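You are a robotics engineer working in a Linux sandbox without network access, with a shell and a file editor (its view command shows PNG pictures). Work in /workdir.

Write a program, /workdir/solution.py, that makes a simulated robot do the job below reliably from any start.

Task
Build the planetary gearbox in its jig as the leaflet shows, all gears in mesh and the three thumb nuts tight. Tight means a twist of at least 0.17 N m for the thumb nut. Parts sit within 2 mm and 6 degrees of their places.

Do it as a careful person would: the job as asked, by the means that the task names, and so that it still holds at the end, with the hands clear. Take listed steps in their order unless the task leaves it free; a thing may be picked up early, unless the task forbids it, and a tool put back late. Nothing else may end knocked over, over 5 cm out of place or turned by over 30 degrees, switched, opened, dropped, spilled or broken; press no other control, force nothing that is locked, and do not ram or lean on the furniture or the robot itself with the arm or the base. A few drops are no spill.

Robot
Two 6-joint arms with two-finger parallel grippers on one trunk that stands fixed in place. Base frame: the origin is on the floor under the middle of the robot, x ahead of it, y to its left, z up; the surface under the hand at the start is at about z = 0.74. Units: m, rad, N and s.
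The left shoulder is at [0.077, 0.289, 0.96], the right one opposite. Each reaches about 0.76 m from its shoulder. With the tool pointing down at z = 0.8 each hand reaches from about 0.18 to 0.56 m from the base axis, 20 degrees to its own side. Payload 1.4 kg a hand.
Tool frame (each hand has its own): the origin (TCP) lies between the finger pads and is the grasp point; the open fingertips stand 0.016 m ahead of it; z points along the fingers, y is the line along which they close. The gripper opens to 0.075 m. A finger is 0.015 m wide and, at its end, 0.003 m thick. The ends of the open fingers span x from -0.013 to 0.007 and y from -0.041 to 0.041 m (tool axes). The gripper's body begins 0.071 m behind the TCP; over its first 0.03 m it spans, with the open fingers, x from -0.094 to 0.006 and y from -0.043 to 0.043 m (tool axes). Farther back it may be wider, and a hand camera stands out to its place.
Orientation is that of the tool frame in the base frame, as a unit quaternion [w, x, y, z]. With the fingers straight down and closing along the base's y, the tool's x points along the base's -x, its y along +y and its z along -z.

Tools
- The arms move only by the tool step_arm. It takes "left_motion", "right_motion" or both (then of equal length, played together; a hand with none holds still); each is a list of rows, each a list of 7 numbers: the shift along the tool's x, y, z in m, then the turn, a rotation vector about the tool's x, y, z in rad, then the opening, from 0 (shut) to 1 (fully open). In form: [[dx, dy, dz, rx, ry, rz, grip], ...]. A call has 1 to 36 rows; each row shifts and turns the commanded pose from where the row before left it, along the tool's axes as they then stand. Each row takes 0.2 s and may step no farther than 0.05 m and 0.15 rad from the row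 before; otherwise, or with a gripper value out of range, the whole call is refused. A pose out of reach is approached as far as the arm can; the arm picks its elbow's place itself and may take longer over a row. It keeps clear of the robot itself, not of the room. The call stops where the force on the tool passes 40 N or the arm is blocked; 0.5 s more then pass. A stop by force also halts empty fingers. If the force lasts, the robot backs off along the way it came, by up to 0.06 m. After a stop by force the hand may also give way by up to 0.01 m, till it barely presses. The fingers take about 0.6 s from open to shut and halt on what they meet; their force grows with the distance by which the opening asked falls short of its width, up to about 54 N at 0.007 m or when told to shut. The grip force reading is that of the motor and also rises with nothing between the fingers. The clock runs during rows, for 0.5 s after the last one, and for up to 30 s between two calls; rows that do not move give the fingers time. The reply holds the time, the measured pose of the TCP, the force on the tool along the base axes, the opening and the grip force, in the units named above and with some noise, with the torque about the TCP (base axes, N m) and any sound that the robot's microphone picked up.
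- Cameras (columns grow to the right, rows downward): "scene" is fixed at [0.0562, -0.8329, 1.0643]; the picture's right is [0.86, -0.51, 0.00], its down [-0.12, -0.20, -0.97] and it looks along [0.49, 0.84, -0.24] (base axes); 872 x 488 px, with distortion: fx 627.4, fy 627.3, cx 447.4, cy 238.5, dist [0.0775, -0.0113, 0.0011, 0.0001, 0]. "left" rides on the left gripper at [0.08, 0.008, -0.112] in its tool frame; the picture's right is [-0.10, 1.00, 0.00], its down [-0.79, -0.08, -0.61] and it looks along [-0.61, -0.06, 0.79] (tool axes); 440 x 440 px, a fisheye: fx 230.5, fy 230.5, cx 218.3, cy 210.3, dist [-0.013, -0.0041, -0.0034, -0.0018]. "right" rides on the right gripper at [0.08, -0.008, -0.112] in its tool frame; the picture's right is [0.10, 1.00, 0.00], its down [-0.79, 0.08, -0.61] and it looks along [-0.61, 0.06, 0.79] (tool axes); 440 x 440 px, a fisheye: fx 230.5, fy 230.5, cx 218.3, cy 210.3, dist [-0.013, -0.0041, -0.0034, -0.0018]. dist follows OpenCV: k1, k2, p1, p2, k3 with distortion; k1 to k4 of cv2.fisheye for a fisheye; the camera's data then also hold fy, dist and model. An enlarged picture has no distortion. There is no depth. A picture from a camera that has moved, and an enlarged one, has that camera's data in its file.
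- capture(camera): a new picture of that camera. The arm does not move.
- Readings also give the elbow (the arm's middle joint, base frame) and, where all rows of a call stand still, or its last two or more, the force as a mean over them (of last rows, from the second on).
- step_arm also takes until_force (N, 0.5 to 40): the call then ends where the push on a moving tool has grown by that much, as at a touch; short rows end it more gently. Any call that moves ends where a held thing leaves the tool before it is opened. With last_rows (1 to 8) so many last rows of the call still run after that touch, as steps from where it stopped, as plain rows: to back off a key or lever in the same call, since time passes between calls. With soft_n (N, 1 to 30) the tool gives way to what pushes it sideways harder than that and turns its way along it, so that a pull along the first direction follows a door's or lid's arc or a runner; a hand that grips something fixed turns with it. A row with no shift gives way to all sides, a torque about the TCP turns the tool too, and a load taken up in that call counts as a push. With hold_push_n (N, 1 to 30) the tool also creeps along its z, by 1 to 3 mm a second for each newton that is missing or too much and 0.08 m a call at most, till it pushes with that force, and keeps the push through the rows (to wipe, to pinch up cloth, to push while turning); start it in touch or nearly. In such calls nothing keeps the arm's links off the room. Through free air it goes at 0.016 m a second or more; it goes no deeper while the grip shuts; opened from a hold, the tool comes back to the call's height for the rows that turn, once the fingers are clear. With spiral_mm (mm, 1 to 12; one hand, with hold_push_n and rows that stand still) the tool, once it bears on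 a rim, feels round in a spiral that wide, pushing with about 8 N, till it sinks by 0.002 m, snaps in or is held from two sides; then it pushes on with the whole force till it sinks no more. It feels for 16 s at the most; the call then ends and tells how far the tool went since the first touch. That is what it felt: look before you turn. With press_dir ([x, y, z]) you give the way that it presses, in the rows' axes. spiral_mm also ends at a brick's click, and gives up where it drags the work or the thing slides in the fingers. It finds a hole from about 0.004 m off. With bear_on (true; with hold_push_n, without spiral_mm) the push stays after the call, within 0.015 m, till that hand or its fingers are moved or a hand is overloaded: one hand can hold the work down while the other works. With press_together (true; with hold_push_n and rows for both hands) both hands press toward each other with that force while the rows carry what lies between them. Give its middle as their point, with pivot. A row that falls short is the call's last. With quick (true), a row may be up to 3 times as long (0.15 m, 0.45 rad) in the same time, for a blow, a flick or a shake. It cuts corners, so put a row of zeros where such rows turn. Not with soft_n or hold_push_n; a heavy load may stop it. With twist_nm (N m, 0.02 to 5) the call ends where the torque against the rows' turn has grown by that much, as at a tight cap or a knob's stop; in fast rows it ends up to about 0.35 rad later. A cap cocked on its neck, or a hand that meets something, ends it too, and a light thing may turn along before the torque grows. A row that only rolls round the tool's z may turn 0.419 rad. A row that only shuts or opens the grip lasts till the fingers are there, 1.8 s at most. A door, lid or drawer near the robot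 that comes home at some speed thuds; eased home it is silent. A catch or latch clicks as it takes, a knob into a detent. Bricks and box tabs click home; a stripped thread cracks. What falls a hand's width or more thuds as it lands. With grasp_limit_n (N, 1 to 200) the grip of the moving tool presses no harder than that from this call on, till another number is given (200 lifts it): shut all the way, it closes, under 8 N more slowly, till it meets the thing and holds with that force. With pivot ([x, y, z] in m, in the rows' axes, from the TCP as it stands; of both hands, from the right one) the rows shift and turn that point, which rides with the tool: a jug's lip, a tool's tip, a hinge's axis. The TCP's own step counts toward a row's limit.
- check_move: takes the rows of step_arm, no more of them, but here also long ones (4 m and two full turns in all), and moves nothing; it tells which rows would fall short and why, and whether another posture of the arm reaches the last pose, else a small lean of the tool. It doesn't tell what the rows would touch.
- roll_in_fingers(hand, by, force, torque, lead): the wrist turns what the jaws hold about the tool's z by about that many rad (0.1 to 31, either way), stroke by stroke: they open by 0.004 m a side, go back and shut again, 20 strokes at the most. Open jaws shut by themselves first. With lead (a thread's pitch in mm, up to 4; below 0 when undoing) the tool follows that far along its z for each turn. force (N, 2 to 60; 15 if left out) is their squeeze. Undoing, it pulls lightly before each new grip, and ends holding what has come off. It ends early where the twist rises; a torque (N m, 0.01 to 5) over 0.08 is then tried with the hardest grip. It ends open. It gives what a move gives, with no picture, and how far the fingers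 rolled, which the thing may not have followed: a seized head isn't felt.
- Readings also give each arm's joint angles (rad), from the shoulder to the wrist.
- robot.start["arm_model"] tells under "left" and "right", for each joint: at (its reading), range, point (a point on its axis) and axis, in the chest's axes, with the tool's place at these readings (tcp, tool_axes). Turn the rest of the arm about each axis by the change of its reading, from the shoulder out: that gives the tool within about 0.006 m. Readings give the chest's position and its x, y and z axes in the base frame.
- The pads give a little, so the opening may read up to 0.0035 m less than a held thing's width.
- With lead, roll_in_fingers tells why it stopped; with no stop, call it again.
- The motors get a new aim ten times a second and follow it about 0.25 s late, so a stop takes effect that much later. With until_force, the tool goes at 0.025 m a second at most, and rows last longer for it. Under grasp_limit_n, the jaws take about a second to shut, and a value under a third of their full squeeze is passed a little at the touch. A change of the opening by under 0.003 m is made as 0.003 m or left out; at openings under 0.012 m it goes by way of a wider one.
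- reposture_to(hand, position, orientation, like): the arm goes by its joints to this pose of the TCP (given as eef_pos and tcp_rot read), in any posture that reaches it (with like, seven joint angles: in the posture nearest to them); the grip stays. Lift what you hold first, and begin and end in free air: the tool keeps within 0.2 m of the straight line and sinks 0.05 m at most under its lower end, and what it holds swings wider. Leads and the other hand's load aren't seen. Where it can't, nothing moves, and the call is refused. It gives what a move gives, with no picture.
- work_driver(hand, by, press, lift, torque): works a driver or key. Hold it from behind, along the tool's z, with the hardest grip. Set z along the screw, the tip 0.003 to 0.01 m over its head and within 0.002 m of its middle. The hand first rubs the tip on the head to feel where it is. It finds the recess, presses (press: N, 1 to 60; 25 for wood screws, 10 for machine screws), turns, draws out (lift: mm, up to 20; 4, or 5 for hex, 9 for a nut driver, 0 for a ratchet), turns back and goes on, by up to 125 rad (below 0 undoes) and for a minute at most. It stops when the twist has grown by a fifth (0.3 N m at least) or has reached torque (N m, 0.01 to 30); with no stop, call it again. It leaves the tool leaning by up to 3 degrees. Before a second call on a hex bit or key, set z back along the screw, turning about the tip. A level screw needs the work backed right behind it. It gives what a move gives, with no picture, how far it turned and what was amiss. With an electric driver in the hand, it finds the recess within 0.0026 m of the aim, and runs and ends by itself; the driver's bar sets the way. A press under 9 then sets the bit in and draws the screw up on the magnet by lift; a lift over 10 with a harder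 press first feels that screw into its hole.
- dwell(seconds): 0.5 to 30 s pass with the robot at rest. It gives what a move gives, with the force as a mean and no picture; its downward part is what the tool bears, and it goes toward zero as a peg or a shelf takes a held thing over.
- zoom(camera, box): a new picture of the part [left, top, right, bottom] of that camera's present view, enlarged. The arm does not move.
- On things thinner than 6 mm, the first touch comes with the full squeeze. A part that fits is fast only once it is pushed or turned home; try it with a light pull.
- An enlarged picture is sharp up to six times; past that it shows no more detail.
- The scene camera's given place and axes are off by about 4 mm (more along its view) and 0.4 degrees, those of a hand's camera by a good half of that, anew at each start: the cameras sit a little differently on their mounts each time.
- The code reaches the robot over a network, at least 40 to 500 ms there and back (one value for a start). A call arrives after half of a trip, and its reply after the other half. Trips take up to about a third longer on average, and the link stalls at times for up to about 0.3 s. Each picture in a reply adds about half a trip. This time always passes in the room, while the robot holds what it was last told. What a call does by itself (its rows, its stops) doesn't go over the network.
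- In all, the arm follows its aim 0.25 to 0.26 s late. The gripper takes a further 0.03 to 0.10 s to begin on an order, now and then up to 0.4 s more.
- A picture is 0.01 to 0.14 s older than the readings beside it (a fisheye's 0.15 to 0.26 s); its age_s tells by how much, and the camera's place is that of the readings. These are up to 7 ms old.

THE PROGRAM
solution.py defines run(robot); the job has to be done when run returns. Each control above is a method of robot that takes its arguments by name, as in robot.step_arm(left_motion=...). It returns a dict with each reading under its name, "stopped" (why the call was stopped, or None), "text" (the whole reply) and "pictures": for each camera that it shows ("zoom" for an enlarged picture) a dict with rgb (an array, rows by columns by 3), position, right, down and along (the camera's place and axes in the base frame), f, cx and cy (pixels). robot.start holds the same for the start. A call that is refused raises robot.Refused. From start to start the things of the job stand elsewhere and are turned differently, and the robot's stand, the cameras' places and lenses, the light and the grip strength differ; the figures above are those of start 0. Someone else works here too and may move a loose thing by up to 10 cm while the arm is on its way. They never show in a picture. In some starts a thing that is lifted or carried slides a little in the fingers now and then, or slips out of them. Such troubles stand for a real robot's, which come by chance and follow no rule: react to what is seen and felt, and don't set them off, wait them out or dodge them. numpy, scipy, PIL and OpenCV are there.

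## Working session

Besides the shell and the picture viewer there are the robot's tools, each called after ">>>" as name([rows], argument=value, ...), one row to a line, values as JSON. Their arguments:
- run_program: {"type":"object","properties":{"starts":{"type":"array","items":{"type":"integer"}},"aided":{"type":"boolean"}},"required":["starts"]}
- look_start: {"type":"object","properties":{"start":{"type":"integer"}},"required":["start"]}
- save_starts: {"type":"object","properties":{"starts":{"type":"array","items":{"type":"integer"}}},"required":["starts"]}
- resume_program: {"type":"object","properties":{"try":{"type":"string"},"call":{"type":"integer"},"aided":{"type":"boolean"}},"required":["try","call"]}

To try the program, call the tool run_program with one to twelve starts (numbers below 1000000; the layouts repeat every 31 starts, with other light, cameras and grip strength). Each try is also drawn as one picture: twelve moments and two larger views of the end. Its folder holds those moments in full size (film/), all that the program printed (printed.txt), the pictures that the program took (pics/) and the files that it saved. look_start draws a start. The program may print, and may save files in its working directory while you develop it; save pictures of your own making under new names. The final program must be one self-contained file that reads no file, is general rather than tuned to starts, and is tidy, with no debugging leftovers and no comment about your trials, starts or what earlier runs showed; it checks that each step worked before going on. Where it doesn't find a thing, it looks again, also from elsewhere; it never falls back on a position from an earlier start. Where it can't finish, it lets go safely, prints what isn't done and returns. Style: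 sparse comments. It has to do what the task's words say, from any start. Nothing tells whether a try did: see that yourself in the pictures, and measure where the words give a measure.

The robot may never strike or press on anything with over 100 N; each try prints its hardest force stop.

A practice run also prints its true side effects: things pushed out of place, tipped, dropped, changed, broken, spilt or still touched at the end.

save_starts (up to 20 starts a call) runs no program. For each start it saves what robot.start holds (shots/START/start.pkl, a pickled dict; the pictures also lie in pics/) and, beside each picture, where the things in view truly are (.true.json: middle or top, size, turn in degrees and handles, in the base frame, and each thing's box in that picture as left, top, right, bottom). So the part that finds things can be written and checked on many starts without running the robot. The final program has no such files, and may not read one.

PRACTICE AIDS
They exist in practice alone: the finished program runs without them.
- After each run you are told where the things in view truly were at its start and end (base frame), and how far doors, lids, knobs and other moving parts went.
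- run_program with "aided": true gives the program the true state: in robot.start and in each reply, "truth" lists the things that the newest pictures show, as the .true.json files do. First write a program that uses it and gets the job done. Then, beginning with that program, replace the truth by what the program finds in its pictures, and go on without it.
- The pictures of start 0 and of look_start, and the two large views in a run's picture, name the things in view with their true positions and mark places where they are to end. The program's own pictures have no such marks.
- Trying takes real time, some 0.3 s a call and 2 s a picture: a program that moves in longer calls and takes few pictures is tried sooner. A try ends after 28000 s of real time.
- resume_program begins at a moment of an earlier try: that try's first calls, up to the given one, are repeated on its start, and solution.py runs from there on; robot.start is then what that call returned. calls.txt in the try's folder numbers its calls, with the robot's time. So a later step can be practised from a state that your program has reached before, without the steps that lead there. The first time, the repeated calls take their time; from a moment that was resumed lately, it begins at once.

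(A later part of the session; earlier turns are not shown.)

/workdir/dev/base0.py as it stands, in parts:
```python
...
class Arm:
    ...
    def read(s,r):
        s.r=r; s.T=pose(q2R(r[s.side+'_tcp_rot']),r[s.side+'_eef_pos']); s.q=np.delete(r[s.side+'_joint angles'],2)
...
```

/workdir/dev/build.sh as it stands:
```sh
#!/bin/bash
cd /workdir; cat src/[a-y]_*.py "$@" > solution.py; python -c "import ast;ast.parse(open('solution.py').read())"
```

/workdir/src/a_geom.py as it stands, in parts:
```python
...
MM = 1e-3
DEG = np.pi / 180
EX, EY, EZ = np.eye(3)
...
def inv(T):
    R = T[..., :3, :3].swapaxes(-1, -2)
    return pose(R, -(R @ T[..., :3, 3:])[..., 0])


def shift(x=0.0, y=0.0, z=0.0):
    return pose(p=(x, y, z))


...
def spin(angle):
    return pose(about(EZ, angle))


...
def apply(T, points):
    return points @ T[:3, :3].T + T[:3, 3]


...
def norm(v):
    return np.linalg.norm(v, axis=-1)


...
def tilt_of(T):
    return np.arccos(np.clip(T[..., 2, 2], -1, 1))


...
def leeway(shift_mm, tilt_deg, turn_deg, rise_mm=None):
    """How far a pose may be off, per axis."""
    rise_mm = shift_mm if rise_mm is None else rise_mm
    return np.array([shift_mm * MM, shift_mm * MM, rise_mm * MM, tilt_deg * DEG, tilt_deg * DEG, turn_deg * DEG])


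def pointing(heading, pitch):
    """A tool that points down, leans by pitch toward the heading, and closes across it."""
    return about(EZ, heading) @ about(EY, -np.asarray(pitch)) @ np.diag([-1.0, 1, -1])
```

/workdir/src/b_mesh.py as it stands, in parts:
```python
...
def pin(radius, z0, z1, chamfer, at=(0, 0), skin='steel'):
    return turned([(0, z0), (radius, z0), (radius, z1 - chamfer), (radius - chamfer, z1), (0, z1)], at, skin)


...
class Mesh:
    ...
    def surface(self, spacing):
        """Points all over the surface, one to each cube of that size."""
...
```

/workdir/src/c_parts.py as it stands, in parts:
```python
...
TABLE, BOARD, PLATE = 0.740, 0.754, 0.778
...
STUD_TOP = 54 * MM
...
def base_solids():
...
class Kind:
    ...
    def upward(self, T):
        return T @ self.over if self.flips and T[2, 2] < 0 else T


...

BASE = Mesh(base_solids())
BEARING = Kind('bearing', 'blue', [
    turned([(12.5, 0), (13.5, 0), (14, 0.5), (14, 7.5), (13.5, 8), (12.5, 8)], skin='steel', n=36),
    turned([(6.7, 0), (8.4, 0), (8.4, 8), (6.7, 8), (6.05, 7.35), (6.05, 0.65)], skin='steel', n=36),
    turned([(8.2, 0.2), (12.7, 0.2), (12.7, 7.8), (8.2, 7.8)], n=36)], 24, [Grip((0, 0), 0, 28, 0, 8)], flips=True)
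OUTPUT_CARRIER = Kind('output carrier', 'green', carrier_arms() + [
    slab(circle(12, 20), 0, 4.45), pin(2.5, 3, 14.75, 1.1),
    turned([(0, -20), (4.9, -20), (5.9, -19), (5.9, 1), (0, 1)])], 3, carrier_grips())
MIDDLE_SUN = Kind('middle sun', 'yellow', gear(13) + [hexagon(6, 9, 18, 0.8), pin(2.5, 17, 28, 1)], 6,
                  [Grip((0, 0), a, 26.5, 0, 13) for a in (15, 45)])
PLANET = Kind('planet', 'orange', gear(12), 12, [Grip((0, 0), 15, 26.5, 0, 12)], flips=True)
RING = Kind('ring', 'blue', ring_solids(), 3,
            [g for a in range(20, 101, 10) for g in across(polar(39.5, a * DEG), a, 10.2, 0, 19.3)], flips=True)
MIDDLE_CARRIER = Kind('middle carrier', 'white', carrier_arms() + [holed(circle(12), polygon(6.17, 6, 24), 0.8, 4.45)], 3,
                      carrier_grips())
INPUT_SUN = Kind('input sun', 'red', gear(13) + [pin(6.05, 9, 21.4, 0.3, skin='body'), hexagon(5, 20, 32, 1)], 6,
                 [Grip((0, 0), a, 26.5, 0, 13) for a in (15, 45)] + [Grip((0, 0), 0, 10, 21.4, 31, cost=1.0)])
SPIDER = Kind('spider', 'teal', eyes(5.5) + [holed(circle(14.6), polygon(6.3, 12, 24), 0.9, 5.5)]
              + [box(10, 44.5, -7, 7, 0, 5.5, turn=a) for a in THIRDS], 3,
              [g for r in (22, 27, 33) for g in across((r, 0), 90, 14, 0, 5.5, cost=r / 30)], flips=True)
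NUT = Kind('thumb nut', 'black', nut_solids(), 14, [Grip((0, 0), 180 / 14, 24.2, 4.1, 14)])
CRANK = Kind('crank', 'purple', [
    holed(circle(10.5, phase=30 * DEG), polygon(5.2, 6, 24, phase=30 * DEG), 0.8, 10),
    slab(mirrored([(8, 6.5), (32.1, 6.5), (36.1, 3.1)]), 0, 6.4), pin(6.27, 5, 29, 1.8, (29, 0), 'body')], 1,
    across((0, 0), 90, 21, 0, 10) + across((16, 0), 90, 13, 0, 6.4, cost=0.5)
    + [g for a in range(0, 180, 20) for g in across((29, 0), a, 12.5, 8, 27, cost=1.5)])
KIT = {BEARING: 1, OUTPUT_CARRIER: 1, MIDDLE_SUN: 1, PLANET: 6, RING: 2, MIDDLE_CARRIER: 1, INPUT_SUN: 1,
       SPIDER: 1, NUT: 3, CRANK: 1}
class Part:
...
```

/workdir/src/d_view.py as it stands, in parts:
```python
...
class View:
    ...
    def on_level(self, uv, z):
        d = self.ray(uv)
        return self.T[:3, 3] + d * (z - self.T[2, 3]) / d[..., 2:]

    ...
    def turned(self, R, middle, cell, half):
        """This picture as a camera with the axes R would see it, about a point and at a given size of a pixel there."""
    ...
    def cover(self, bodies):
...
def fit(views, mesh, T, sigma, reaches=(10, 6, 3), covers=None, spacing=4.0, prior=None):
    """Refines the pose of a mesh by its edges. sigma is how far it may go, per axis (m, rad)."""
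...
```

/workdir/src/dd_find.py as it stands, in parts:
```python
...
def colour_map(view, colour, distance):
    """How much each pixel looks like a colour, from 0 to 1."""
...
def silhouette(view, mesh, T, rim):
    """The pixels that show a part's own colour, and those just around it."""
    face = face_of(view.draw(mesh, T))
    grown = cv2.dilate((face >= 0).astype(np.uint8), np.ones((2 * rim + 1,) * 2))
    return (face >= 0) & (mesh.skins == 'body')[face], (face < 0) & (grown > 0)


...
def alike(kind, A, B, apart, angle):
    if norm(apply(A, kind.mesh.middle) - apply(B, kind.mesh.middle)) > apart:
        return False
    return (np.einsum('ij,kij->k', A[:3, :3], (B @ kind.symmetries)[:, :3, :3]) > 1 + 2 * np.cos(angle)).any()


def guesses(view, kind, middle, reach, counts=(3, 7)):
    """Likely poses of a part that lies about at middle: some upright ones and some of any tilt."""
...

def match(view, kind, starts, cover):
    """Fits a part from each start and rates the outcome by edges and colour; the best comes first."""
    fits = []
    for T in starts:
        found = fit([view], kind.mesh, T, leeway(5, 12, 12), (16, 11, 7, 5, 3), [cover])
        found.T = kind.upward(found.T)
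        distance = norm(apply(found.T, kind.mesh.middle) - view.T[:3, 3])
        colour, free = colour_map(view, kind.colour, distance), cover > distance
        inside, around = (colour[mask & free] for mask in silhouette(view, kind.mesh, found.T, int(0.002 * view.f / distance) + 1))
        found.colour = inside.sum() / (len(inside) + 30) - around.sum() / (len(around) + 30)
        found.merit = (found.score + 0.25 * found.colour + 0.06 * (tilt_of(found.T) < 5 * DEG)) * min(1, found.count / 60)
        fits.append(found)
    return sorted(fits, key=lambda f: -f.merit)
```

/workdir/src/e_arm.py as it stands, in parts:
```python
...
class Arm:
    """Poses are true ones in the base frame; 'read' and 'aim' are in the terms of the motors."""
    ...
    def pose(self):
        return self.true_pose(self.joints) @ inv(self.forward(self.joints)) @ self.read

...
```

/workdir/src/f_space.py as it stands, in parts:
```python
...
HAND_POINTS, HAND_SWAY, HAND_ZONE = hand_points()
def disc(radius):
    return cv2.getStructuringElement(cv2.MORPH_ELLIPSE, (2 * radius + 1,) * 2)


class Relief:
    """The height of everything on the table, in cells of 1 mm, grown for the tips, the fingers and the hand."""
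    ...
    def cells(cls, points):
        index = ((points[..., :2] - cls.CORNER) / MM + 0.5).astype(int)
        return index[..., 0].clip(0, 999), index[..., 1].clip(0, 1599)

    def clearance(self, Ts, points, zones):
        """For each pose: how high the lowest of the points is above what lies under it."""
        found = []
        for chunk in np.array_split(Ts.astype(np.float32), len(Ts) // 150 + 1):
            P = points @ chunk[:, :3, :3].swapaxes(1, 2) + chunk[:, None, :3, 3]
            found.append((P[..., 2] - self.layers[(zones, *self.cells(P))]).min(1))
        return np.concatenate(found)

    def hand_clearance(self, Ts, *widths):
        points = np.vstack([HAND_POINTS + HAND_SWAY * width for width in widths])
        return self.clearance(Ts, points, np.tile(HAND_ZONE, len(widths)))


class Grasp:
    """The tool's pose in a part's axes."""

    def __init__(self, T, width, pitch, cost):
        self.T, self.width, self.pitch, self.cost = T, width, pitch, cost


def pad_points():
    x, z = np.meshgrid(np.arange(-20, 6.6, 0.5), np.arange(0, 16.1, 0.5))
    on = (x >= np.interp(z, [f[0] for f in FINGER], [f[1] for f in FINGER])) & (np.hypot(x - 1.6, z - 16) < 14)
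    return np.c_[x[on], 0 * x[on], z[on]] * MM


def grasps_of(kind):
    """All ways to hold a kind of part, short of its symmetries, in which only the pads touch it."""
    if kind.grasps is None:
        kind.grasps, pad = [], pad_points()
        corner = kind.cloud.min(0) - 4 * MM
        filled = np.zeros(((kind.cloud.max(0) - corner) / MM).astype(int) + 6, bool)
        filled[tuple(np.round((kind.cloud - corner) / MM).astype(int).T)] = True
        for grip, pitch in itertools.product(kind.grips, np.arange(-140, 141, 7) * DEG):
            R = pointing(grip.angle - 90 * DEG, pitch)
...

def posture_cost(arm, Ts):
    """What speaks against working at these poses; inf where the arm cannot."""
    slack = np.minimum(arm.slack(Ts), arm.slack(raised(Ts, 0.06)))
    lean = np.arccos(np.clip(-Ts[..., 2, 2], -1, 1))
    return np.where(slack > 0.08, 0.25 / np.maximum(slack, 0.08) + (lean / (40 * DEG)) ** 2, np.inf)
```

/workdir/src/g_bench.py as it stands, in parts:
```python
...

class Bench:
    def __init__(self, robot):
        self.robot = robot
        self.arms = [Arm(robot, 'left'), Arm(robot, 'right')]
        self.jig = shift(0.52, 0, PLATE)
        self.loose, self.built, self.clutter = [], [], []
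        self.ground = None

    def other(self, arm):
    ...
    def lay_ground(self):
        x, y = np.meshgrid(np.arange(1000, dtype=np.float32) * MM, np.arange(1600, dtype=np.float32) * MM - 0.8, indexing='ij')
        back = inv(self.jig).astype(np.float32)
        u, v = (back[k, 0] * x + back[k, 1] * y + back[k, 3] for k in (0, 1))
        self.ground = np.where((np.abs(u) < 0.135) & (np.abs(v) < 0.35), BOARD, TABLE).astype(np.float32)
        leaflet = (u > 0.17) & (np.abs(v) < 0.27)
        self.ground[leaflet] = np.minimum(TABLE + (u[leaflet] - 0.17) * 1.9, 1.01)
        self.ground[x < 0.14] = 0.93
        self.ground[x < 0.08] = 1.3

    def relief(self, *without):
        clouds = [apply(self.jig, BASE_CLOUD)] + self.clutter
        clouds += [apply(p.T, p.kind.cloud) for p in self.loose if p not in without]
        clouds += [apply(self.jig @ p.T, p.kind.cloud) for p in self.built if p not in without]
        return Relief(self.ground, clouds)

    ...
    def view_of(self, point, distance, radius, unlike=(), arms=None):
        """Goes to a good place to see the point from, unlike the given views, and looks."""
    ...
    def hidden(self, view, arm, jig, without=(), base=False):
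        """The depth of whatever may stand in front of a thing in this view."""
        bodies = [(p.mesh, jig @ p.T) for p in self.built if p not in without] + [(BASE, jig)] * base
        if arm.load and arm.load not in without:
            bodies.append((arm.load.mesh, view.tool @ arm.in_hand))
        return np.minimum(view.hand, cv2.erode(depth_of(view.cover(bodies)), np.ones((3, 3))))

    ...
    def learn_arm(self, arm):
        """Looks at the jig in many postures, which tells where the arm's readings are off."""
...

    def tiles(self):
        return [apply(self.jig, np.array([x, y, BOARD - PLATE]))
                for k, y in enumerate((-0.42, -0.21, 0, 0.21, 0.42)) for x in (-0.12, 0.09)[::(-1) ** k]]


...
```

```bash
cd /workdir && python - <<'E'
p='/workdir/src/dd_find.py'; s=open(p).read()
a=s.index("def match(")
s=s[:a]+'''def match(view, kind, starts, cover):
    """Fits a part from each start and rates the outcome by edges and colour; the best comes first."""
    def rated(T):
        found = fit([view], kind.mesh, T, leeway(5, 12, 12), (16, 11, 7, 5, 3), [cover])
        found.T = kind.upward(found.T)
        distance = norm(apply(found.T, kind.mesh.middle) - view.T[:3, 3])
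        colour, free = colour_map(view, kind.colour, distance), cover > distance
        inside, around = (colour[mask & free] for mask in silhouette(view, kind.mesh, found.T, int(0.002 * view.f / distance) + 1))
        found.colour = inside.sum() / (len(inside) + 30) - around.sum() / (len(around) + 30)
        found.merit = (found.score + 0.25 * found.colour + 0.06 * (tilt_of(found.T) < 5 * DEG)) * min(1, found.count / 60)
        return found

    fits = sorted(map(rated, starts), key=lambda f: -f.merit)
    fits += [rated(f.T) for f in fits[:3]]
    if kind in (MIDDLE_SUN, INPUT_SUN):
        fits.append(rated(max(fits, key=lambda f: f.merit).T @ spin(30 * DEG)))
    return sorted(fits, key=lambda f: -f.merit)
'''
open(p,'w').write(s)

p='/workdir/src/f_space.py'; s=open(p).read()
a=s.index("    def clearance(self"); b=s.index("class Grasp:")
s=s[:a]+'''    def clearance(self, Ts, points, zones):
        """For each pose: how high the lowest of the points is above what lies under it."""
        found = []
        for chunk in np.array_split(Ts.astype(np.float32), len(Ts) // 150 + 1):
            P = points @ chunk[:, :3, :3].swapaxes(1, 2) + chunk[:, None, :3, 3]
            found.append((P[..., 2] - self.layers[(zones, *self.cells(P))]).min(1))
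        return np.concatenate(found)

    def hand_clearance(self, Ts, widths):
        widths, room = np.broadcast_to(widths, len(Ts)), np.zeros(len(Ts))
        for width in np.unique(widths):
            room[widths == width] = self.clearance(Ts[widths == width], HAND_POINTS + HAND_SWAY * np.float32(width), HAND_ZONE)
        return room


'''+s[b:]
a=s.index("class Grasp:"); b=s.index("def pad_points")
s=s[:a]+s[b:]
a=s.index("def grasps_of"); b=s.index("def posture_cost")
s=s[:a]+'''class Grasps:
    """All ways to hold a kind of part, short of its symmetries: the tool's poses in its axes, widths and costs."""

    def __init__(self, kind):
        pad, found = pad_points(), []
        corner = kind.cloud.min(0) - 4 * MM
        filled = np.zeros(((kind.cloud.max(0) - corner) / MM).astype(int) + 6, bool)
        filled[tuple(np.round((kind.cloud - corner) / MM).astype(int).T)] = True
        for grip, pitch in itertools.product(kind.grips, np.arange(-140, 141, 7) * DEG):
            R = pointing(grip.angle - 90 * DEG, pitch)
            touch = pad @ R.T
            if abs(pitch) < 65 * DEG:
                floors = {max(grip.high - depth * MM, grip.low + 2 * MM) for depth in (12, 8, 5.5, 4)}
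                if grip.high - grip.low < 7 * MM:
                    floors = {grip.low + 0.5 * MM, grip.low - 2.5 * MM}
                lifts = [floor - touch[:, 2].min() for floor in floors]
            else:
                lifts = [(grip.low + grip.high) / 2 - touch[:, 2].mean()]
            for lift in lifts:
                on = (touch[:, 2] + lift < grip.high) & (touch[:, 2] + lift > grip.low)
                area = on.sum() / 4
                if area > 15:
                    T = pose(R, np.r_[grip.at - touch[on, :2].mean(0), lift])
                    P = np.vstack([apply(T, HAND_POINTS + HAND_SWAY * (grip.width + gap * MM)) for gap in (3.5, 10)])
                    index = np.round((P - corner) / MM).astype(int)
                    if not filled[tuple(index[((index >= 0) & (index < filled.shape)).all(1)].T)].any():
                        found.append((T, grip.width, grip.cost + 60 / area))
        self.T, self.width, self.cost = map(np.array, zip(*found))
        alone = Relief(np.full((1000, 1600), -1, np.float32), [kind.cloud + 0.5 * EX])
        self.lifts_off = alone.hand_clearance(shift(0.5) @ self.T, self.width + 8 * MM) > 0


def grasps_of(kind):
    kind.grasps = kind.grasps or Grasps(kind)
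    return kind.grasps


'''+s[b:]
open(p,'w').write(s)

p='/workdir/src/c_parts.py'; s=open(p).read()
s=s.replace("BASE = Mesh(base_solids())\n","""BASE = Mesh(base_solids())
STANDS = Mesh([pin(radius, -24, height - 24, 0.3, at) for at, radius, height in (
    ((-26, -112), 6, 5), ((78, -150), 9.5, 20), ((-10, -197.5), 7, 10), ((73, -278.5), 7, 12))])
""")
open(p,'w').write(s)

p='/workdir/src/g_bench.py'; s=open(p).read()
a=s.index("    def tiles(self)")
s=s[:a].rstrip()+"\n"
s=s.replace("class Bench:","FIXTURE = np.vstack([BASE.surface(1.5 * MM), STANDS.surface(1.5 * MM)])\n\n\nclass Bench:")
s=s.replace("BASE_CLOUD","FIXTURE").replace("leaflet = (u > 0.17)","leaflet = (u > 0.16)").replace("(u[leaflet] - 0.17)","(u[leaflet] - 0.16)")
open(p,'w').write(s)
E
cat > src/h_scout.py <<'E'


# ---------------------------------------------------------------- searching the table

DOWN = np.diag([1.0, -1, -1])
SEARCH_ORDER = (RING, SPIDER, OUTPUT_CARRIER, CRANK, INPUT_SUN, MIDDLE_SUN, PLANET, BEARING, MIDDLE_CARRIER, NUT)


def rested(kind, T, view):
    """Slides a part along the line of sight toward the level that it must be lying on."""
    sight = apply(T, kind.mesh.middle) - view.T[:3, 3]
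    gaps = np.array([TABLE, BOARD]) - apply(T, kind.mesh.points)[:, 2].min()
    gap = gaps[np.argmin(np.abs(gaps))]
    if abs(gap) > 0.02 * norm(sight) or kind in (MIDDLE_CARRIER, SPIDER):
        return T
    return shift(*sight / sight[2] * gap / (1 + (0.2 / sight[2]) ** 2)) @ T


class Scout(Bench):
    def lacking(self, kind):
        return KIT[kind] - sum(p.kind is kind for p in self.loose + self.built + [a.load for a in self.arms if a.load])

    def identify(self, arm, view, kind, middle, reach, starts=()):
        """The pose of such a part about there, or None if nothing in the view is enough like it."""
        best = match(view, kind, guesses(view, kind, middle, reach) + list(starts), self.hidden(view, arm, self.jig, base=True))[0]
        if best.score > 0.4 and best.colour > 0.1 and best.merit > 0.6:
            best.T = rested(kind, best.T, view)
            if TABLE - 0.012 < apply(best.T, kind.mesh.points)[:, 2].min() < PLATE + STUD_TOP:
                return best

    def scan(self, middle, unlike=()):
        """Looks at a patch of the table and takes a closer look at whatever has the colour of a missing part."""
        arm, view = self.view_of(middle, 0.33, 0.145, unlike)
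        top = view.turned(DOWN, middle, MM, 165)
        distance = top.T[2, 3] - middle[2]
        spots = top.on_level(np.dstack(np.meshgrid(np.arange(top.w), np.arange(top.h))), middle[2])
        u, v, _ = np.moveaxis(apply(inv(self.jig), spots), -1, 0)
        heap = np.maximum(colour_map(top, 'teal', distance), colour_map(top, 'yellow', distance)) > 0.3
        heap = cv2.morphologyEx((heap & (top.hand > distance) & (np.abs(v) > 0.36)).astype(np.uint8), cv2.MORPH_OPEN, disc(20))
        self.clutter.append(spots[heap > 0][::3] + (0, 0, 0.07))
        free = (top.hand > distance) & (u > -0.24) & (u < 0.165) & (np.abs(v) < 0.52) & (cv2.dilate(heap, disc(40)) == 0)

        def strike(bodies, rim):
            free[cv2.dilate((top.cover(bodies) > 0).astype(np.uint8), disc(rim)) > 0] = False

        strike([(p.mesh, p.T) for p in self.loose], 5)
        strike([(BASE, self.jig), (STANDS, self.jig)] + [(p.mesh, self.jig @ p.T) for p in self.built], 2)
        for kind in SEARCH_ORDER:
            colour, size = colour_map(top, kind.colour, distance).copy(), kind.mesh.radius
            for _ in range(8):
                colour *= free
                amount = cv2.blur(colour, (15, 15))
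                if self.lacking(kind) < 1 or amount.max() < {NUT: 0.35, PLANET: 0.08, BEARING: 0.08}.get(kind, 0.25):
                    break
                seed = spot = spots[np.unravel_index(amount.argmax(), amount.shape)]
                for _ in range(6):
                    weights = colour * (norm(spots - spot) < size * 1.1)
                    spot = np.tensordot(weights, spots, 2) / weights.sum()
                colour[(norm(spots - seed) < 0.011) | (norm(spots - spot) < size)] = 0
                found = self.identify(arm, arm.look(spot, size * 1.3 + 0.012), kind, spot, size * 0.6 + 0.005)
                if found and all(norm(p.middle - apply(found.T, kind.mesh.middle)) > 0.014 for p in self.loose):
                    self.loose.append(Part(kind, found.T))
                    strike([(kind.mesh, found.T)], 5)
        return view

    def survey(self, kinds, near=None):
        """Searches until no part of these kinds is missing: first near a point, then all over, then from other sides."""
        def tiles(columns):
            return [apply(self.jig, np.array([u, v, BOARD + 0.006 - PLATE]))
                    for k, v in enumerate(columns) for u in (-0.11, 0.08)[::(-1) ** k]]

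        rounds = [tiles((-0.33, -0.11, 0.11, 0.33)), tiles((0.42, 0.21, 0, -0.21, -0.42))]
        if near is not None:
            rounds = [[np.r_[near[:2], BOARD + 0.006]] + sorted(rounds[0], key=lambda p: norm(p - near)), rounds[1]]
        seen = []
        for middle in itertools.chain(*rounds, *rounds):
            if all(self.lacking(kind) < 1 for kind in kinds):
                return
            try:
                seen.append((middle, self.scan(middle, [view for at, view in seen if norm(at - middle) < 0.01])))
            except Trouble:
                continue

    def inspect(self, part):
        """Looks at a loose part from close by, from one side after the other, until two views agree on its pose."""
        kind, views, poses = part.kind, [], [part.T]
        for _ in range(4):
            arm, view = self.view_of(part.middle, 0.16 + kind.mesh.radius * 1.5, kind.mesh.radius * 1.3 + 0.012, views)
            views.append(view)
            found = self.identify(arm, view, kind, part.middle, kind.mesh.radius * 0.6 + 0.008, poses)
            if found:
                part.T = found.T
                if any(alike(kind, found.T, T, 0.008, 7 * DEG) for T in poses):
                    return True
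                poses.append(found.T)
            elif len(views) > 1 and len(poses) == 1:
                break
        return len(poses) > 1
E
cat > dev/hook.py <<'E'

# ---- development hooks
import pickle, time, os, sys
NOW=[0.0]; LOG=[]; TRUTH=[]
def fmt(x):
    if isinstance(x,np.ndarray): return '['+' '.join('%.1f'%v if abs(v)>=0.0 else '0' for v in x.ravel())+']'
    if isinstance(x,(float,np.floating)): return '%.2f'%x
    return str(x)
def say(*a):
    with open('trace.txt','a') as f: print('[%6.1f #%d]'%(NOW[0],CALLS[0]),*[fmt(x) for x in a],file=f)
CALLS=[0]
np.set_printoptions(suppress=True,linewidth=200)
_take=Arm.take
def take(self,reply):
    _take(self,reply); NOW[0]=reply['time']; self.reply=reply
    LOG.append((NOW[0],self.name,self.read,getattr(self,'aim',None),self.force,self.torque,self.width,self.joints))
    if reply['stopped']: say('STOP',reply['stopped'])
    extra=[l for l in reply['text'].split('\n') if l and not l.startswith(('time','left_','right_','chest','left joints allow','right joints allow'))]
    if extra: say('TEXT',extra)
Arm.take=take
def slim(v): return {k:x for k,x in v.__dict__.items() if k not in('soft','hand','colours')}
def mm6(d): return np.r_[d[:3]*1e3,d[3:]/DEG]
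class Spy:
    def __init__(s,r): s.r=r; s.start=r.start; s.Refused=r.Refused; TRUTH[:]=r.start.get('truth',[])
    def __getattr__(s,n):
        f=getattr(s.r,n)
        def g(**k):
            r=f(**k); CALLS[0]+=1
            if r.get('truth'): TRUTH[:]=r['truth']
            return r
        return g
NV=[0]
def keep(tag,view,bodies=(),**extra):
    os.makedirs('v',exist_ok=True); NV[0]+=1; name='v/%03d_%s'%(NV[0],tag.replace(' ','_'))
    d=slim(view); d['rgb']=cv2.imencode('.png',view.rgb)[1]
    names={id(k.mesh):k.name for k in KIT}; names[id(BASE)]='base'
    pickle.dump(dict(d,bodies=[(names[id(m)],T) for m,T in bodies],time=NOW[0],**extra),open(name+'.pkl','wb'))
    return NV[0]
_look=Arm.look
def look(self,*a):
    v=_look(self,*a); v.arm=self.name; v.width=self.width; return v
Arm.look=look
_identify=Scout.identify
def identify(self,arm,view,kind,middle,reach,starts=()):
    global match
    m0=match; got=[]
    def m(*a): got.append(m0(*a)); return got[-1]
    match=m
    try: r=_identify(self,arm,view,kind,middle,reach,starts)
    finally: match=m0
    b=got[0][0]; n=keep('id '+kind.name,view,[(kind.mesh,b.T)],ok=bool(r))
    say('identify v%d'%n,kind.name,'OK' if r else 'no','edge',b.score,'col',b.colour,'merit',b.merit,'tilt %.0f'%(tilt_of(b.T)/DEG),apply(inv(self.jig),apply(b.T,kind.mesh.middle))*1e3,'low %.1f'%(apply(b.T,kind.mesh.points)[:,2].min()*1e3))
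    return r
Scout.identify=identify
E
cat > dev/exp5.py <<'E'
def run(robot):
    robot=Spy(robot)
    b=Scout(robot); b.lay_ground()
    for arm in b.arms: b.learn_arm(arm)
    say('calibrated')
    b.survey(KIT)
    print(NOW[0],time.process_time(),[(k.name,b.lacking(k)) for k in KIT if b.lacking(k)],NV[0])
    pickle.dump(dict(jig=b.jig,loose=[(p.kind.name,p.T) for p in b.loose],clutter=b.clutter,arms=[(a.errors,a.seat,a.given_mount,a.lens) for a in b.arms],calls=CALLS[0],start={k:v for k,v in robot.start.items()}),open('state.pkl','wb'))
E
dev/build.sh dev/hook.py dev/exp5.py; python -c "import solution"
```

```text
(no output)
```

>>> run_program(starts=[19,24,9,0])

```text
start 19: the program crashed; ended at 71 s after 42 calls; force stops 0; side effects: none; picture: runs/011_start19/film.png
truly, at the start (base frame, m): output bearing middle [0.515, -0.192, 0.758], turned -90.0 degrees; output carrier middle [0.644, -0.248, 0.772], turned 112.0 degrees; middle carrier middle [0.53, -0.277, 0.77], turned -110.0 degrees; middle sun gear middle [0.437, -0.106, 0.768], turned -28.0 degrees; input sun gear middle [0.411, -0.268, 0.77], turned 134.0 degrees; planet gear middle [0.449, 0.096, 0.76], turned 170.0 degrees; planet gear middle [0.437, 0.045, 0.76], turned -112.0 degrees; planet gear middle [0.502, 0.019, 0.76], turned -114.0 degrees; planet gear middle [0.417, 0.145, 0.76], turned 177.0 degrees; planet gear middle [0.407, 0.289, 0.746], turned -154.0 degrees; planet gear middle [0.412, 0.24, 0.76], turned 23.0 degrees; ring gear middle [0.608, 0.264, 0.764], turned -58.0 degrees; ring gear middle [0.606, 0.069, 0.764], turned -94.0 degrees; gearbox spider middle [0.613, -0.358, 0.767], turned -82.0 degrees; hand crank middle [0.52, -0.373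, 0.768], turned 111.0 degrees; thumb nut middle [0.441, -0.42, 0.761], turned -62.0 degrees
truly, at the end (base frame, m): output bearing middle [0.515, -0.192, 0.758], turned -90.0 degrees; output carrier middle [0.644, -0.248, 0.772], turned 112.0 degrees; middle carrier middle [0.53, -0.277, 0.77], turned -110.0 degrees; middle sun gear middle [0.437, -0.106, 0.768], turned -28.0 degrees; input sun gear middle [0.411, -0.268, 0.77], turned 134.0 degrees; planet gear middle [0.449, 0.096, 0.76], turned 170.0 degrees; planet gear middle [0.437, 0.045, 0.76], turned -112.0 degrees; planet gear middle [0.502, 0.019, 0.76], turned -114.0 degrees; planet gear middle [0.417, 0.145, 0.76], turned 177.0 degrees; planet gear middle [0.407, 0.289, 0.746], turned -154.0 degrees; planet gear middle [0.412, 0.24, 0.76], turned 23.0 degrees; ring gear middle [0.608, 0.264, 0.764], turned -58.0 degrees; ring gear middle [0.606, 0.069, 0.764], turned -94.0 degrees; gearbox spider middle [0.613, -0.358, 0.767], turned -82.0 degrees; hand crank middle [0.52, -0.373, 0.768], turned 111.0 degrees; thumb nut middle [0.441, -0.42, 0.761], turned -62.0 degrees
Traceback (most recent call last):
  File "solution.py", line 1191, in run
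    b.survey(KIT)
    ~~~~~~~~^^^^^
  File "solution.py", line 1113, in survey
    seen.append((middle, self.scan(middle, [view for at, view in seen if norm(at - middle) < 0.01])))
                         ~~~~~~~~~^^^^^^^^^^^^^^^^^^^^^^^^^^^^^^^^^^^^^^^^^^^^^^^^^^^^^^^^^^^^^^^^^
  File "solution.py", line 1071, in scan
    heap = np.maximum(colour_map(top, 'teal', distance), colour_map(top, 'yellow', distance)) > 0.3
                      ^^^^^^^^^^
NameError: name 'colour_map' is not defined

start 24: the program crashed; ended at 85 s after 42 calls; force stops 0; side effects: none; picture: runs/011_start24/film.png
truly, at the start (base frame, m): output bearing middle [0.398, -0.104, 0.752], turned -80.0 degrees; output carrier middle [0.639, -0.163, 0.773], turned 104.0 degrees; middle carrier middle [0.53, -0.227, 0.77], turned -110.0 degrees; middle sun gear middle [0.439, -0.28, 0.768], turned 80.0 degrees; input sun gear middle [0.354, -0.214, 0.751], turned 73.0 degrees; planet gear middle [0.433, 0.308, 0.76], turned -175.0 degrees; planet gear middle [0.394, 0.203, 0.753], turned -90.0 degrees; planet gear middle [0.415, 0.02, 0.76], turned 143.0 degrees; planet gear middle [0.408, 0.256, 0.76], turned 74.0 degrees; planet gear middle [0.496, 0.339, 0.746], turned -20.0 degrees; planet gear middle [0.393, 0.135, 0.752], turned 53.0 degrees; ring gear middle [0.681, 0.267, 0.763], turned 36.0 degrees; ring gear middle [0.61, 0.128, 0.764], turned 0.0 degrees; gearbox spider middle [0.613, -0.308, 0.767], turned -82.0 degrees; hand crank middle [0.499, -0.329, 0.768], turned 31.0 degrees; thumb nut middle [0.542, -0.406, 0.747], turned 117.0 degrees
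truly, at the end (base frame, m): output bearing middle [0.398, -0.104, 0.752], turned -80.0 degrees; output carrier middle [0.639, -0.163, 0.773], turned 104.0 degrees; middle carrier middle [0.53, -0.227, 0.77], turned -110.0 degrees; middle sun gear middle [0.439, -0.28, 0.768], turned 80.0 degrees; input sun gear middle [0.354, -0.214, 0.751], turned 73.0 degrees; planet gear middle [0.433, 0.308, 0.76], turned -175.0 degrees; planet gear middle [0.394, 0.203, 0.753], turned -90.0 degrees; planet gear middle [0.415, 0.02, 0.76], turned 143.0 degrees; planet gear middle [0.408, 0.256, 0.76], turned 74.0 degrees; planet gear middle [0.496, 0.339, 0.746], turned -20.0 degrees; planet gear middle [0.393, 0.135, 0.752], turned 53.0 degrees; ring gear middle [0.681, 0.267, 0.763], turned 36.0 degrees; ring gear middle [0.61, 0.128, 0.764], turned 0.0 degrees; gearbox spider middle [0.613, -0.308, 0.767], turned -82.0 degrees; hand crank middle [0.499, -0.329, 0.768], turned 31.0 degrees; thumb nut middle [0.542, -0.406, 0.747], turned 117.0 degrees
Traceback (most recent call last):
  File "solution.py", line 1191, in run
    b.survey(KIT)
    ~~~~~~~~^^^^^
  File "solution.py", line 1113, in survey
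    seen.append((middle, self.scan(middle, [view for at, view in seen if norm(at - middle) < 0.01])))
                         ~~~~~~~~~^^^^^^^^^^^^^^^^^^^^^^^^^^^^^^^^^^^^^^^^^^^^^^^^^^^^^^^^^^^^^^^^^
  File "solution.py", line 1071, in scan
    heap = np.maximum(colour_map(top, 'teal', distance), colour_map(top, 'yellow', distance)) > 0.3
                      ^^^^^^^^^^
NameError: name 'colour_map' is not defined

start 9: the program crashed; ended at 66 s after 41 calls; force stops 0; side effects: none; picture: runs/011_start9/film.png
truly, at the start (base frame, m): output bearing middle [0.457, -0.013, 0.758], turned 126.0 degrees; output carrier middle [0.692, -0.188, 0.766], turned -6.0 degrees; middle carrier middle [0.58, -0.277, 0.77], turned -110.0 degrees; middle sun gear middle [0.439, -0.353, 0.759], turned -161.0 degrees; input sun gear middle [0.605, -0.194, 0.77], turned 108.0 degrees; planet gear middle [0.56, 0.28, 0.753], turned 163.0 degrees; planet gear middle [0.486, -0.07, 0.76], turned 162.0 degrees; planet gear middle [0.52, 0.177, 0.76], turned -64.0 degrees; planet gear middle [0.492, 0.238, 0.76], turned -83.0 degrees; planet gear middle [0.566, 0.022, 0.76], turned -68.0 degrees; planet gear middle [0.517, 0.07, 0.76], turned 121.0 degrees; ring gear middle [0.663, 0.28, 0.762], turned 153.0 degrees; ring gear middle [0.681, 0.062, 0.764], turned -169.0 degrees; gearbox spider middle [0.663, -0.358, 0.767], turned -82.0 degrees; hand crank middle [0.527, -0.45, 0.762], turned 90.0 degrees; thumb nut middle [0.445, -0.313, 0.75], turned 103.0 degrees
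truly, at the end (base frame, m): output bearing middle [0.457, -0.013, 0.758], turned 126.0 degrees; output carrier middle [0.692, -0.188, 0.766], turned -6.0 degrees; middle carrier middle [0.58, -0.277, 0.77], turned -110.0 degrees; middle sun gear middle [0.439, -0.353, 0.759], turned -161.0 degrees; input sun gear middle [0.605, -0.194, 0.77], turned 108.0 degrees; planet gear middle [0.56, 0.28, 0.753], turned 163.0 degrees; planet gear middle [0.486, -0.07, 0.76], turned 162.0 degrees; planet gear middle [0.52, 0.177, 0.76], turned -64.0 degrees; planet gear middle [0.492, 0.238, 0.76], turned -83.0 degrees; planet gear middle [0.566, 0.022, 0.76], turned -68.0 degrees; planet gear middle [0.517, 0.07, 0.76], turned 121.0 degrees; ring gear middle [0.663, 0.28, 0.762], turned 153.0 degrees; ring gear middle [0.681, 0.062, 0.764], turned -169.0 degrees; gearbox spider middle [0.663, -0.358, 0.767], turned -82.0 degrees; hand crank middle [0.527, -0.45, 0.762], turned 90.0 degrees; thumb nut middle [0.445, -0.313, 0.75], turned 103.0 degrees
Traceback (most recent call last):
  File "solution.py", line 1191, in run
    b.survey(KIT)
    ~~~~~~~~^^^^^
  File "solution.py", line 1113, in survey
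    seen.append((middle, self.scan(middle, [view for at, view in seen if norm(at - middle) < 0.01])))
                         ~~~~~~~~~^^^^^^^^^^^^^^^^^^^^^^^^^^^^^^^^^^^^^^^^^^^^^^^^^^^^^^^^^^^^^^^^^
  File "solution.py", line 1071, in scan
    heap = np.maximum(colour_map(top, 'teal', distance), colour_map(top, 'yellow', distance)) > 0.3
                      ^^^^^^^^^^
NameError: name 'colour_map' is not defined

start 0: the program crashed; ended at 79 s after 42 calls; force stops 0; side effects: none; picture: runs/011_start0/film.png
truly, at the start (base frame, m): output bearing middle [0.363, -0.307, 0.758], turned -96.0 degrees; output carrier middle [0.615, -0.1, 0.772], turned 86.0 degrees; middle carrier middle [0.48, -0.227, 0.77], turned -110.0 degrees; middle sun gear middle [0.373, 0.047, 0.768], turned 140.0 degrees; input sun gear middle [0.388, -0.019, 0.77], turned 109.0 degrees; planet gear middle [0.445, 0.346, 0.746], turned -27.0 degrees; planet gear middle [0.505, 0.306, 0.76], turned 88.0 degrees; planet gear middle [0.397, 0.248, 0.76], turned 176.0 degrees; planet gear middle [0.384, 0.31, 0.76], turned 31.0 degrees; planet gear middle [0.454, 0.265, 0.76], turned 156.0 degrees; planet gear middle [0.435, 0.132, 0.76], turned 73.0 degrees; ring gear middle [0.61, 0.285, 0.764], turned 135.0 degrees; ring gear middle [0.556, 0.119, 0.764], turned -94.0 degrees; gearbox spider middle [0.563, -0.308, 0.767], turned -82.0 degrees; hand crank middle [0.409, -0.158, 0.768], turned 48.0 degrees; thumb nut middle [0.369, -0.39, 0.75], turned 114.0 degrees
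truly, at the end (base frame, m): output bearing middle [0.363, -0.307, 0.758], turned -96.0 degrees; output carrier middle [0.615, -0.1, 0.772], turned 86.0 degrees; middle carrier middle [0.48, -0.227, 0.77], turned -110.0 degrees; middle sun gear middle [0.373, 0.047, 0.768], turned 140.0 degrees; input sun gear middle [0.388, -0.019, 0.77], turned 109.0 degrees; planet gear middle [0.445, 0.346, 0.746], turned -27.0 degrees; planet gear middle [0.505, 0.306, 0.76], turned 88.0 degrees; planet gear middle [0.397, 0.248, 0.76], turned 176.0 degrees; planet gear middle [0.384, 0.31, 0.76], turned 31.0 degrees; planet gear middle [0.454, 0.265, 0.76], turned 156.0 degrees; planet gear middle [0.435, 0.132, 0.76], turned 73.0 degrees; ring gear middle [0.61, 0.285, 0.764], turned 135.0 degrees; ring gear middle [0.556, 0.119, 0.764], turned -94.0 degrees; gearbox spider middle [0.563, -0.308, 0.767], turned -82.0 degrees; hand crank middle [0.409, -0.158, 0.768], turned 48.0 degrees; thumb nut middle [0.369, -0.39, 0.75], turned 114.0 degrees
Traceback (most recent call last):
  File "solution.py", line 1191, in run
    b.survey(KIT)
    ~~~~~~~~^^^^^
  File "solution.py", line 1113, in survey
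    seen.append((middle, self.scan(middle, [view for at, view in seen if norm(at - middle) < 0.01])))
                         ~~~~~~~~~^^^^^^^^^^^^^^^^^^^^^^^^^^^^^^^^^^^^^^^^^^^^^^^^^^^^^^^^^^^^^^^^^
  File "solution.py", line 1071, in scan
    heap = np.maximum(colour_map(top, 'teal', distance), colour_map(top, 'yellow', distance)) > 0.3
                      ^^^^^^^^^^
NameError: name 'colour_map' is not defined
```

```bash
cd /workdir && cat > dev/build.sh <<'E'
#!/bin/bash
cd /workdir; cat $(LC_ALL=C ls src/*.py) "$@" > solution.py; python dev/lint.py
E
cat > dev/lint.py <<'E'
import symtable, builtins, sys, re
src=open('/workdir/solution.py').read()
top=symtable.symtable(src,'s','exec')
known={s.get_name() for s in top.get_symbols() if s.is_assigned() or s.is_imported() or s.is_namespace()}|set(dir(builtins))
def walk(t):
    for s in t.get_symbols():
        if s.is_referenced() and s.is_global() and s.get_name() not in known: print('UNDEFINED',s.get_name(),'in',t.get_name())
    for c in t.get_children(): walk(c)
walk(top)
for a in sorted(set(re.findall(r'\b(?:self|arm)\.([a-z_]+)\b',src))):
    if not re.search(r'def %s\b|\.%s\b[^\n(]*= |^\s+%s = '%(a,a,a),src,re.M): print('ATTR?',a)
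exec(compile(src,'solution.py','exec'),{})
E
dev/build.sh dev/hook.py dev/exp5.py; LC_ALL=C ls src
```

```text
ATTR? reply
a_geom.py
b_mesh.py
c_parts.py
d_view.py
dd_find.py
e_arm.py
f_space.py
g_bench.py
h_scout.py
```

>>> run_program(starts=[19,24])

```text
start 19: the program ran to its end; ended at 133 s after 95 calls; force stops 0; side effects: none; picture: runs/012_start19/film.png
truly, at the start (base frame, m): output bearing middle [0.515, -0.192, 0.758], turned -90.0 degrees; output carrier middle [0.644, -0.248, 0.772], turned 112.0 degrees; middle carrier middle [0.53, -0.277, 0.77], turned -110.0 degrees; middle sun gear middle [0.437, -0.106, 0.768], turned -28.0 degrees; input sun gear middle [0.411, -0.268, 0.77], turned 134.0 degrees; planet gear middle [0.449, 0.096, 0.76], turned 170.0 degrees; planet gear middle [0.437, 0.045, 0.76], turned -112.0 degrees; planet gear middle [0.502, 0.019, 0.76], turned -114.0 degrees; planet gear middle [0.417, 0.145, 0.76], turned 177.0 degrees; planet gear middle [0.407, 0.289, 0.746], turned -154.0 degrees; planet gear middle [0.412, 0.24, 0.76], turned 23.0 degrees; ring gear middle [0.608, 0.264, 0.764], turned -58.0 degrees; ring gear middle [0.606, 0.069, 0.764], turned -94.0 degrees; gearbox spider middle [0.613, -0.358, 0.767], turned -82.0 degrees; hand crank middle [0.52, -0.373, 0.768], turned 111.0 degrees; thumb nut middle [0.441, -0.42, 0.761], turned -62.0 degrees
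truly, at the end (base frame, m): output bearing middle [0.515, -0.192, 0.758], turned -90.0 degrees; output carrier middle [0.644, -0.248, 0.772], turned 112.0 degrees; middle carrier middle [0.53, -0.277, 0.77], turned -110.0 degrees; middle sun gear middle [0.437, -0.106, 0.768], turned -28.0 degrees; input sun gear middle [0.411, -0.268, 0.77], turned 134.0 degrees; planet gear middle [0.449, 0.096, 0.76], turned 170.0 degrees; planet gear middle [0.437, 0.045, 0.76], turned -112.0 degrees; planet gear middle [0.502, 0.019, 0.76], turned -114.0 degrees; planet gear middle [0.417, 0.145, 0.76], turned 177.0 degrees; planet gear middle [0.407, 0.289, 0.746], turned -154.0 degrees; planet gear middle [0.412, 0.24, 0.76], turned 23.0 degrees; ring gear middle [0.608, 0.264, 0.764], turned -58.0 degrees; ring gear middle [0.606, 0.069, 0.764], turned -94.0 degrees; gearbox spider middle [0.613, -0.358, 0.767], turned -82.0 degrees; hand crank middle [0.52, -0.373, 0.768], turned 111.0 degrees; thumb nut middle [0.441, -0.42, 0.761], turned -62.0 degrees
132.1 38.990379923 [] 38

start 24: the program ran to its end; ended at 157 s after 99 calls; force stops 0; side effects: none; picture: runs/012_start24/film.png
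truly, at the start (base frame, m): output bearing middle [0.398, -0.104, 0.752], turned -80.0 degrees; output carrier middle [0.639, -0.163, 0.773], turned 104.0 degrees; middle carrier middle [0.53, -0.227, 0.77], turned -110.0 degrees; middle sun gear middle [0.439, -0.28, 0.768], turned 80.0 degrees; input sun gear middle [0.354, -0.214, 0.751], turned 73.0 degrees; planet gear middle [0.433, 0.308, 0.76], turned -175.0 degrees; planet gear middle [0.394, 0.203, 0.753], turned -90.0 degrees; planet gear middle [0.415, 0.02, 0.76], turned 143.0 degrees; planet gear middle [0.408, 0.256, 0.76], turned 74.0 degrees; planet gear middle [0.496, 0.339, 0.746], turned -20.0 degrees; planet gear middle [0.393, 0.135, 0.752], turned 53.0 degrees; ring gear middle [0.681, 0.267, 0.763], turned 36.0 degrees; ring gear middle [0.61, 0.128, 0.764], turned 0.0 degrees; gearbox spider middle [0.613, -0.308, 0.767], turned -82.0 degrees; hand crank middle [0.499, -0.329, 0.768], turned 31.0 degrees; thumb nut middle [0.542, -0.406, 0.747], turned 117.0 degrees
truly, at the end (base frame, m): output bearing middle [0.398, -0.104, 0.752], turned -80.0 degrees; output carrier middle [0.639, -0.163, 0.773], turned 104.0 degrees; middle carrier middle [0.53, -0.227, 0.77], turned -110.0 degrees; middle sun gear middle [0.439, -0.28, 0.768], turned 80.0 degrees; input sun gear middle [0.354, -0.214, 0.751], turned 73.0 degrees; planet gear middle [0.433, 0.308, 0.76], turned -175.0 degrees; planet gear middle [0.394, 0.203, 0.753], turned -90.0 degrees; planet gear middle [0.415, 0.02, 0.76], turned 143.0 degrees; planet gear middle [0.408, 0.256, 0.76], turned 74.0 degrees; planet gear middle [0.496, 0.339, 0.746], turned -20.0 degrees; planet gear middle [0.393, 0.135, 0.752], turned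 53.0 degrees; ring gear middle [0.681, 0.267, 0.763], turned 36.0 degrees; ring gear middle [0.61, 0.128, 0.764], turned 0.0 degrees; gearbox spider middle [0.613, -0.308, 0.767], turned -82.0 degrees; hand crank middle [0.499, -0.329, 0.768], turned 31.0 degrees; thumb nut middle [0.542, -0.406, 0.747], turned 117.0 degrees
154.8 41.857126171 [] 42
```

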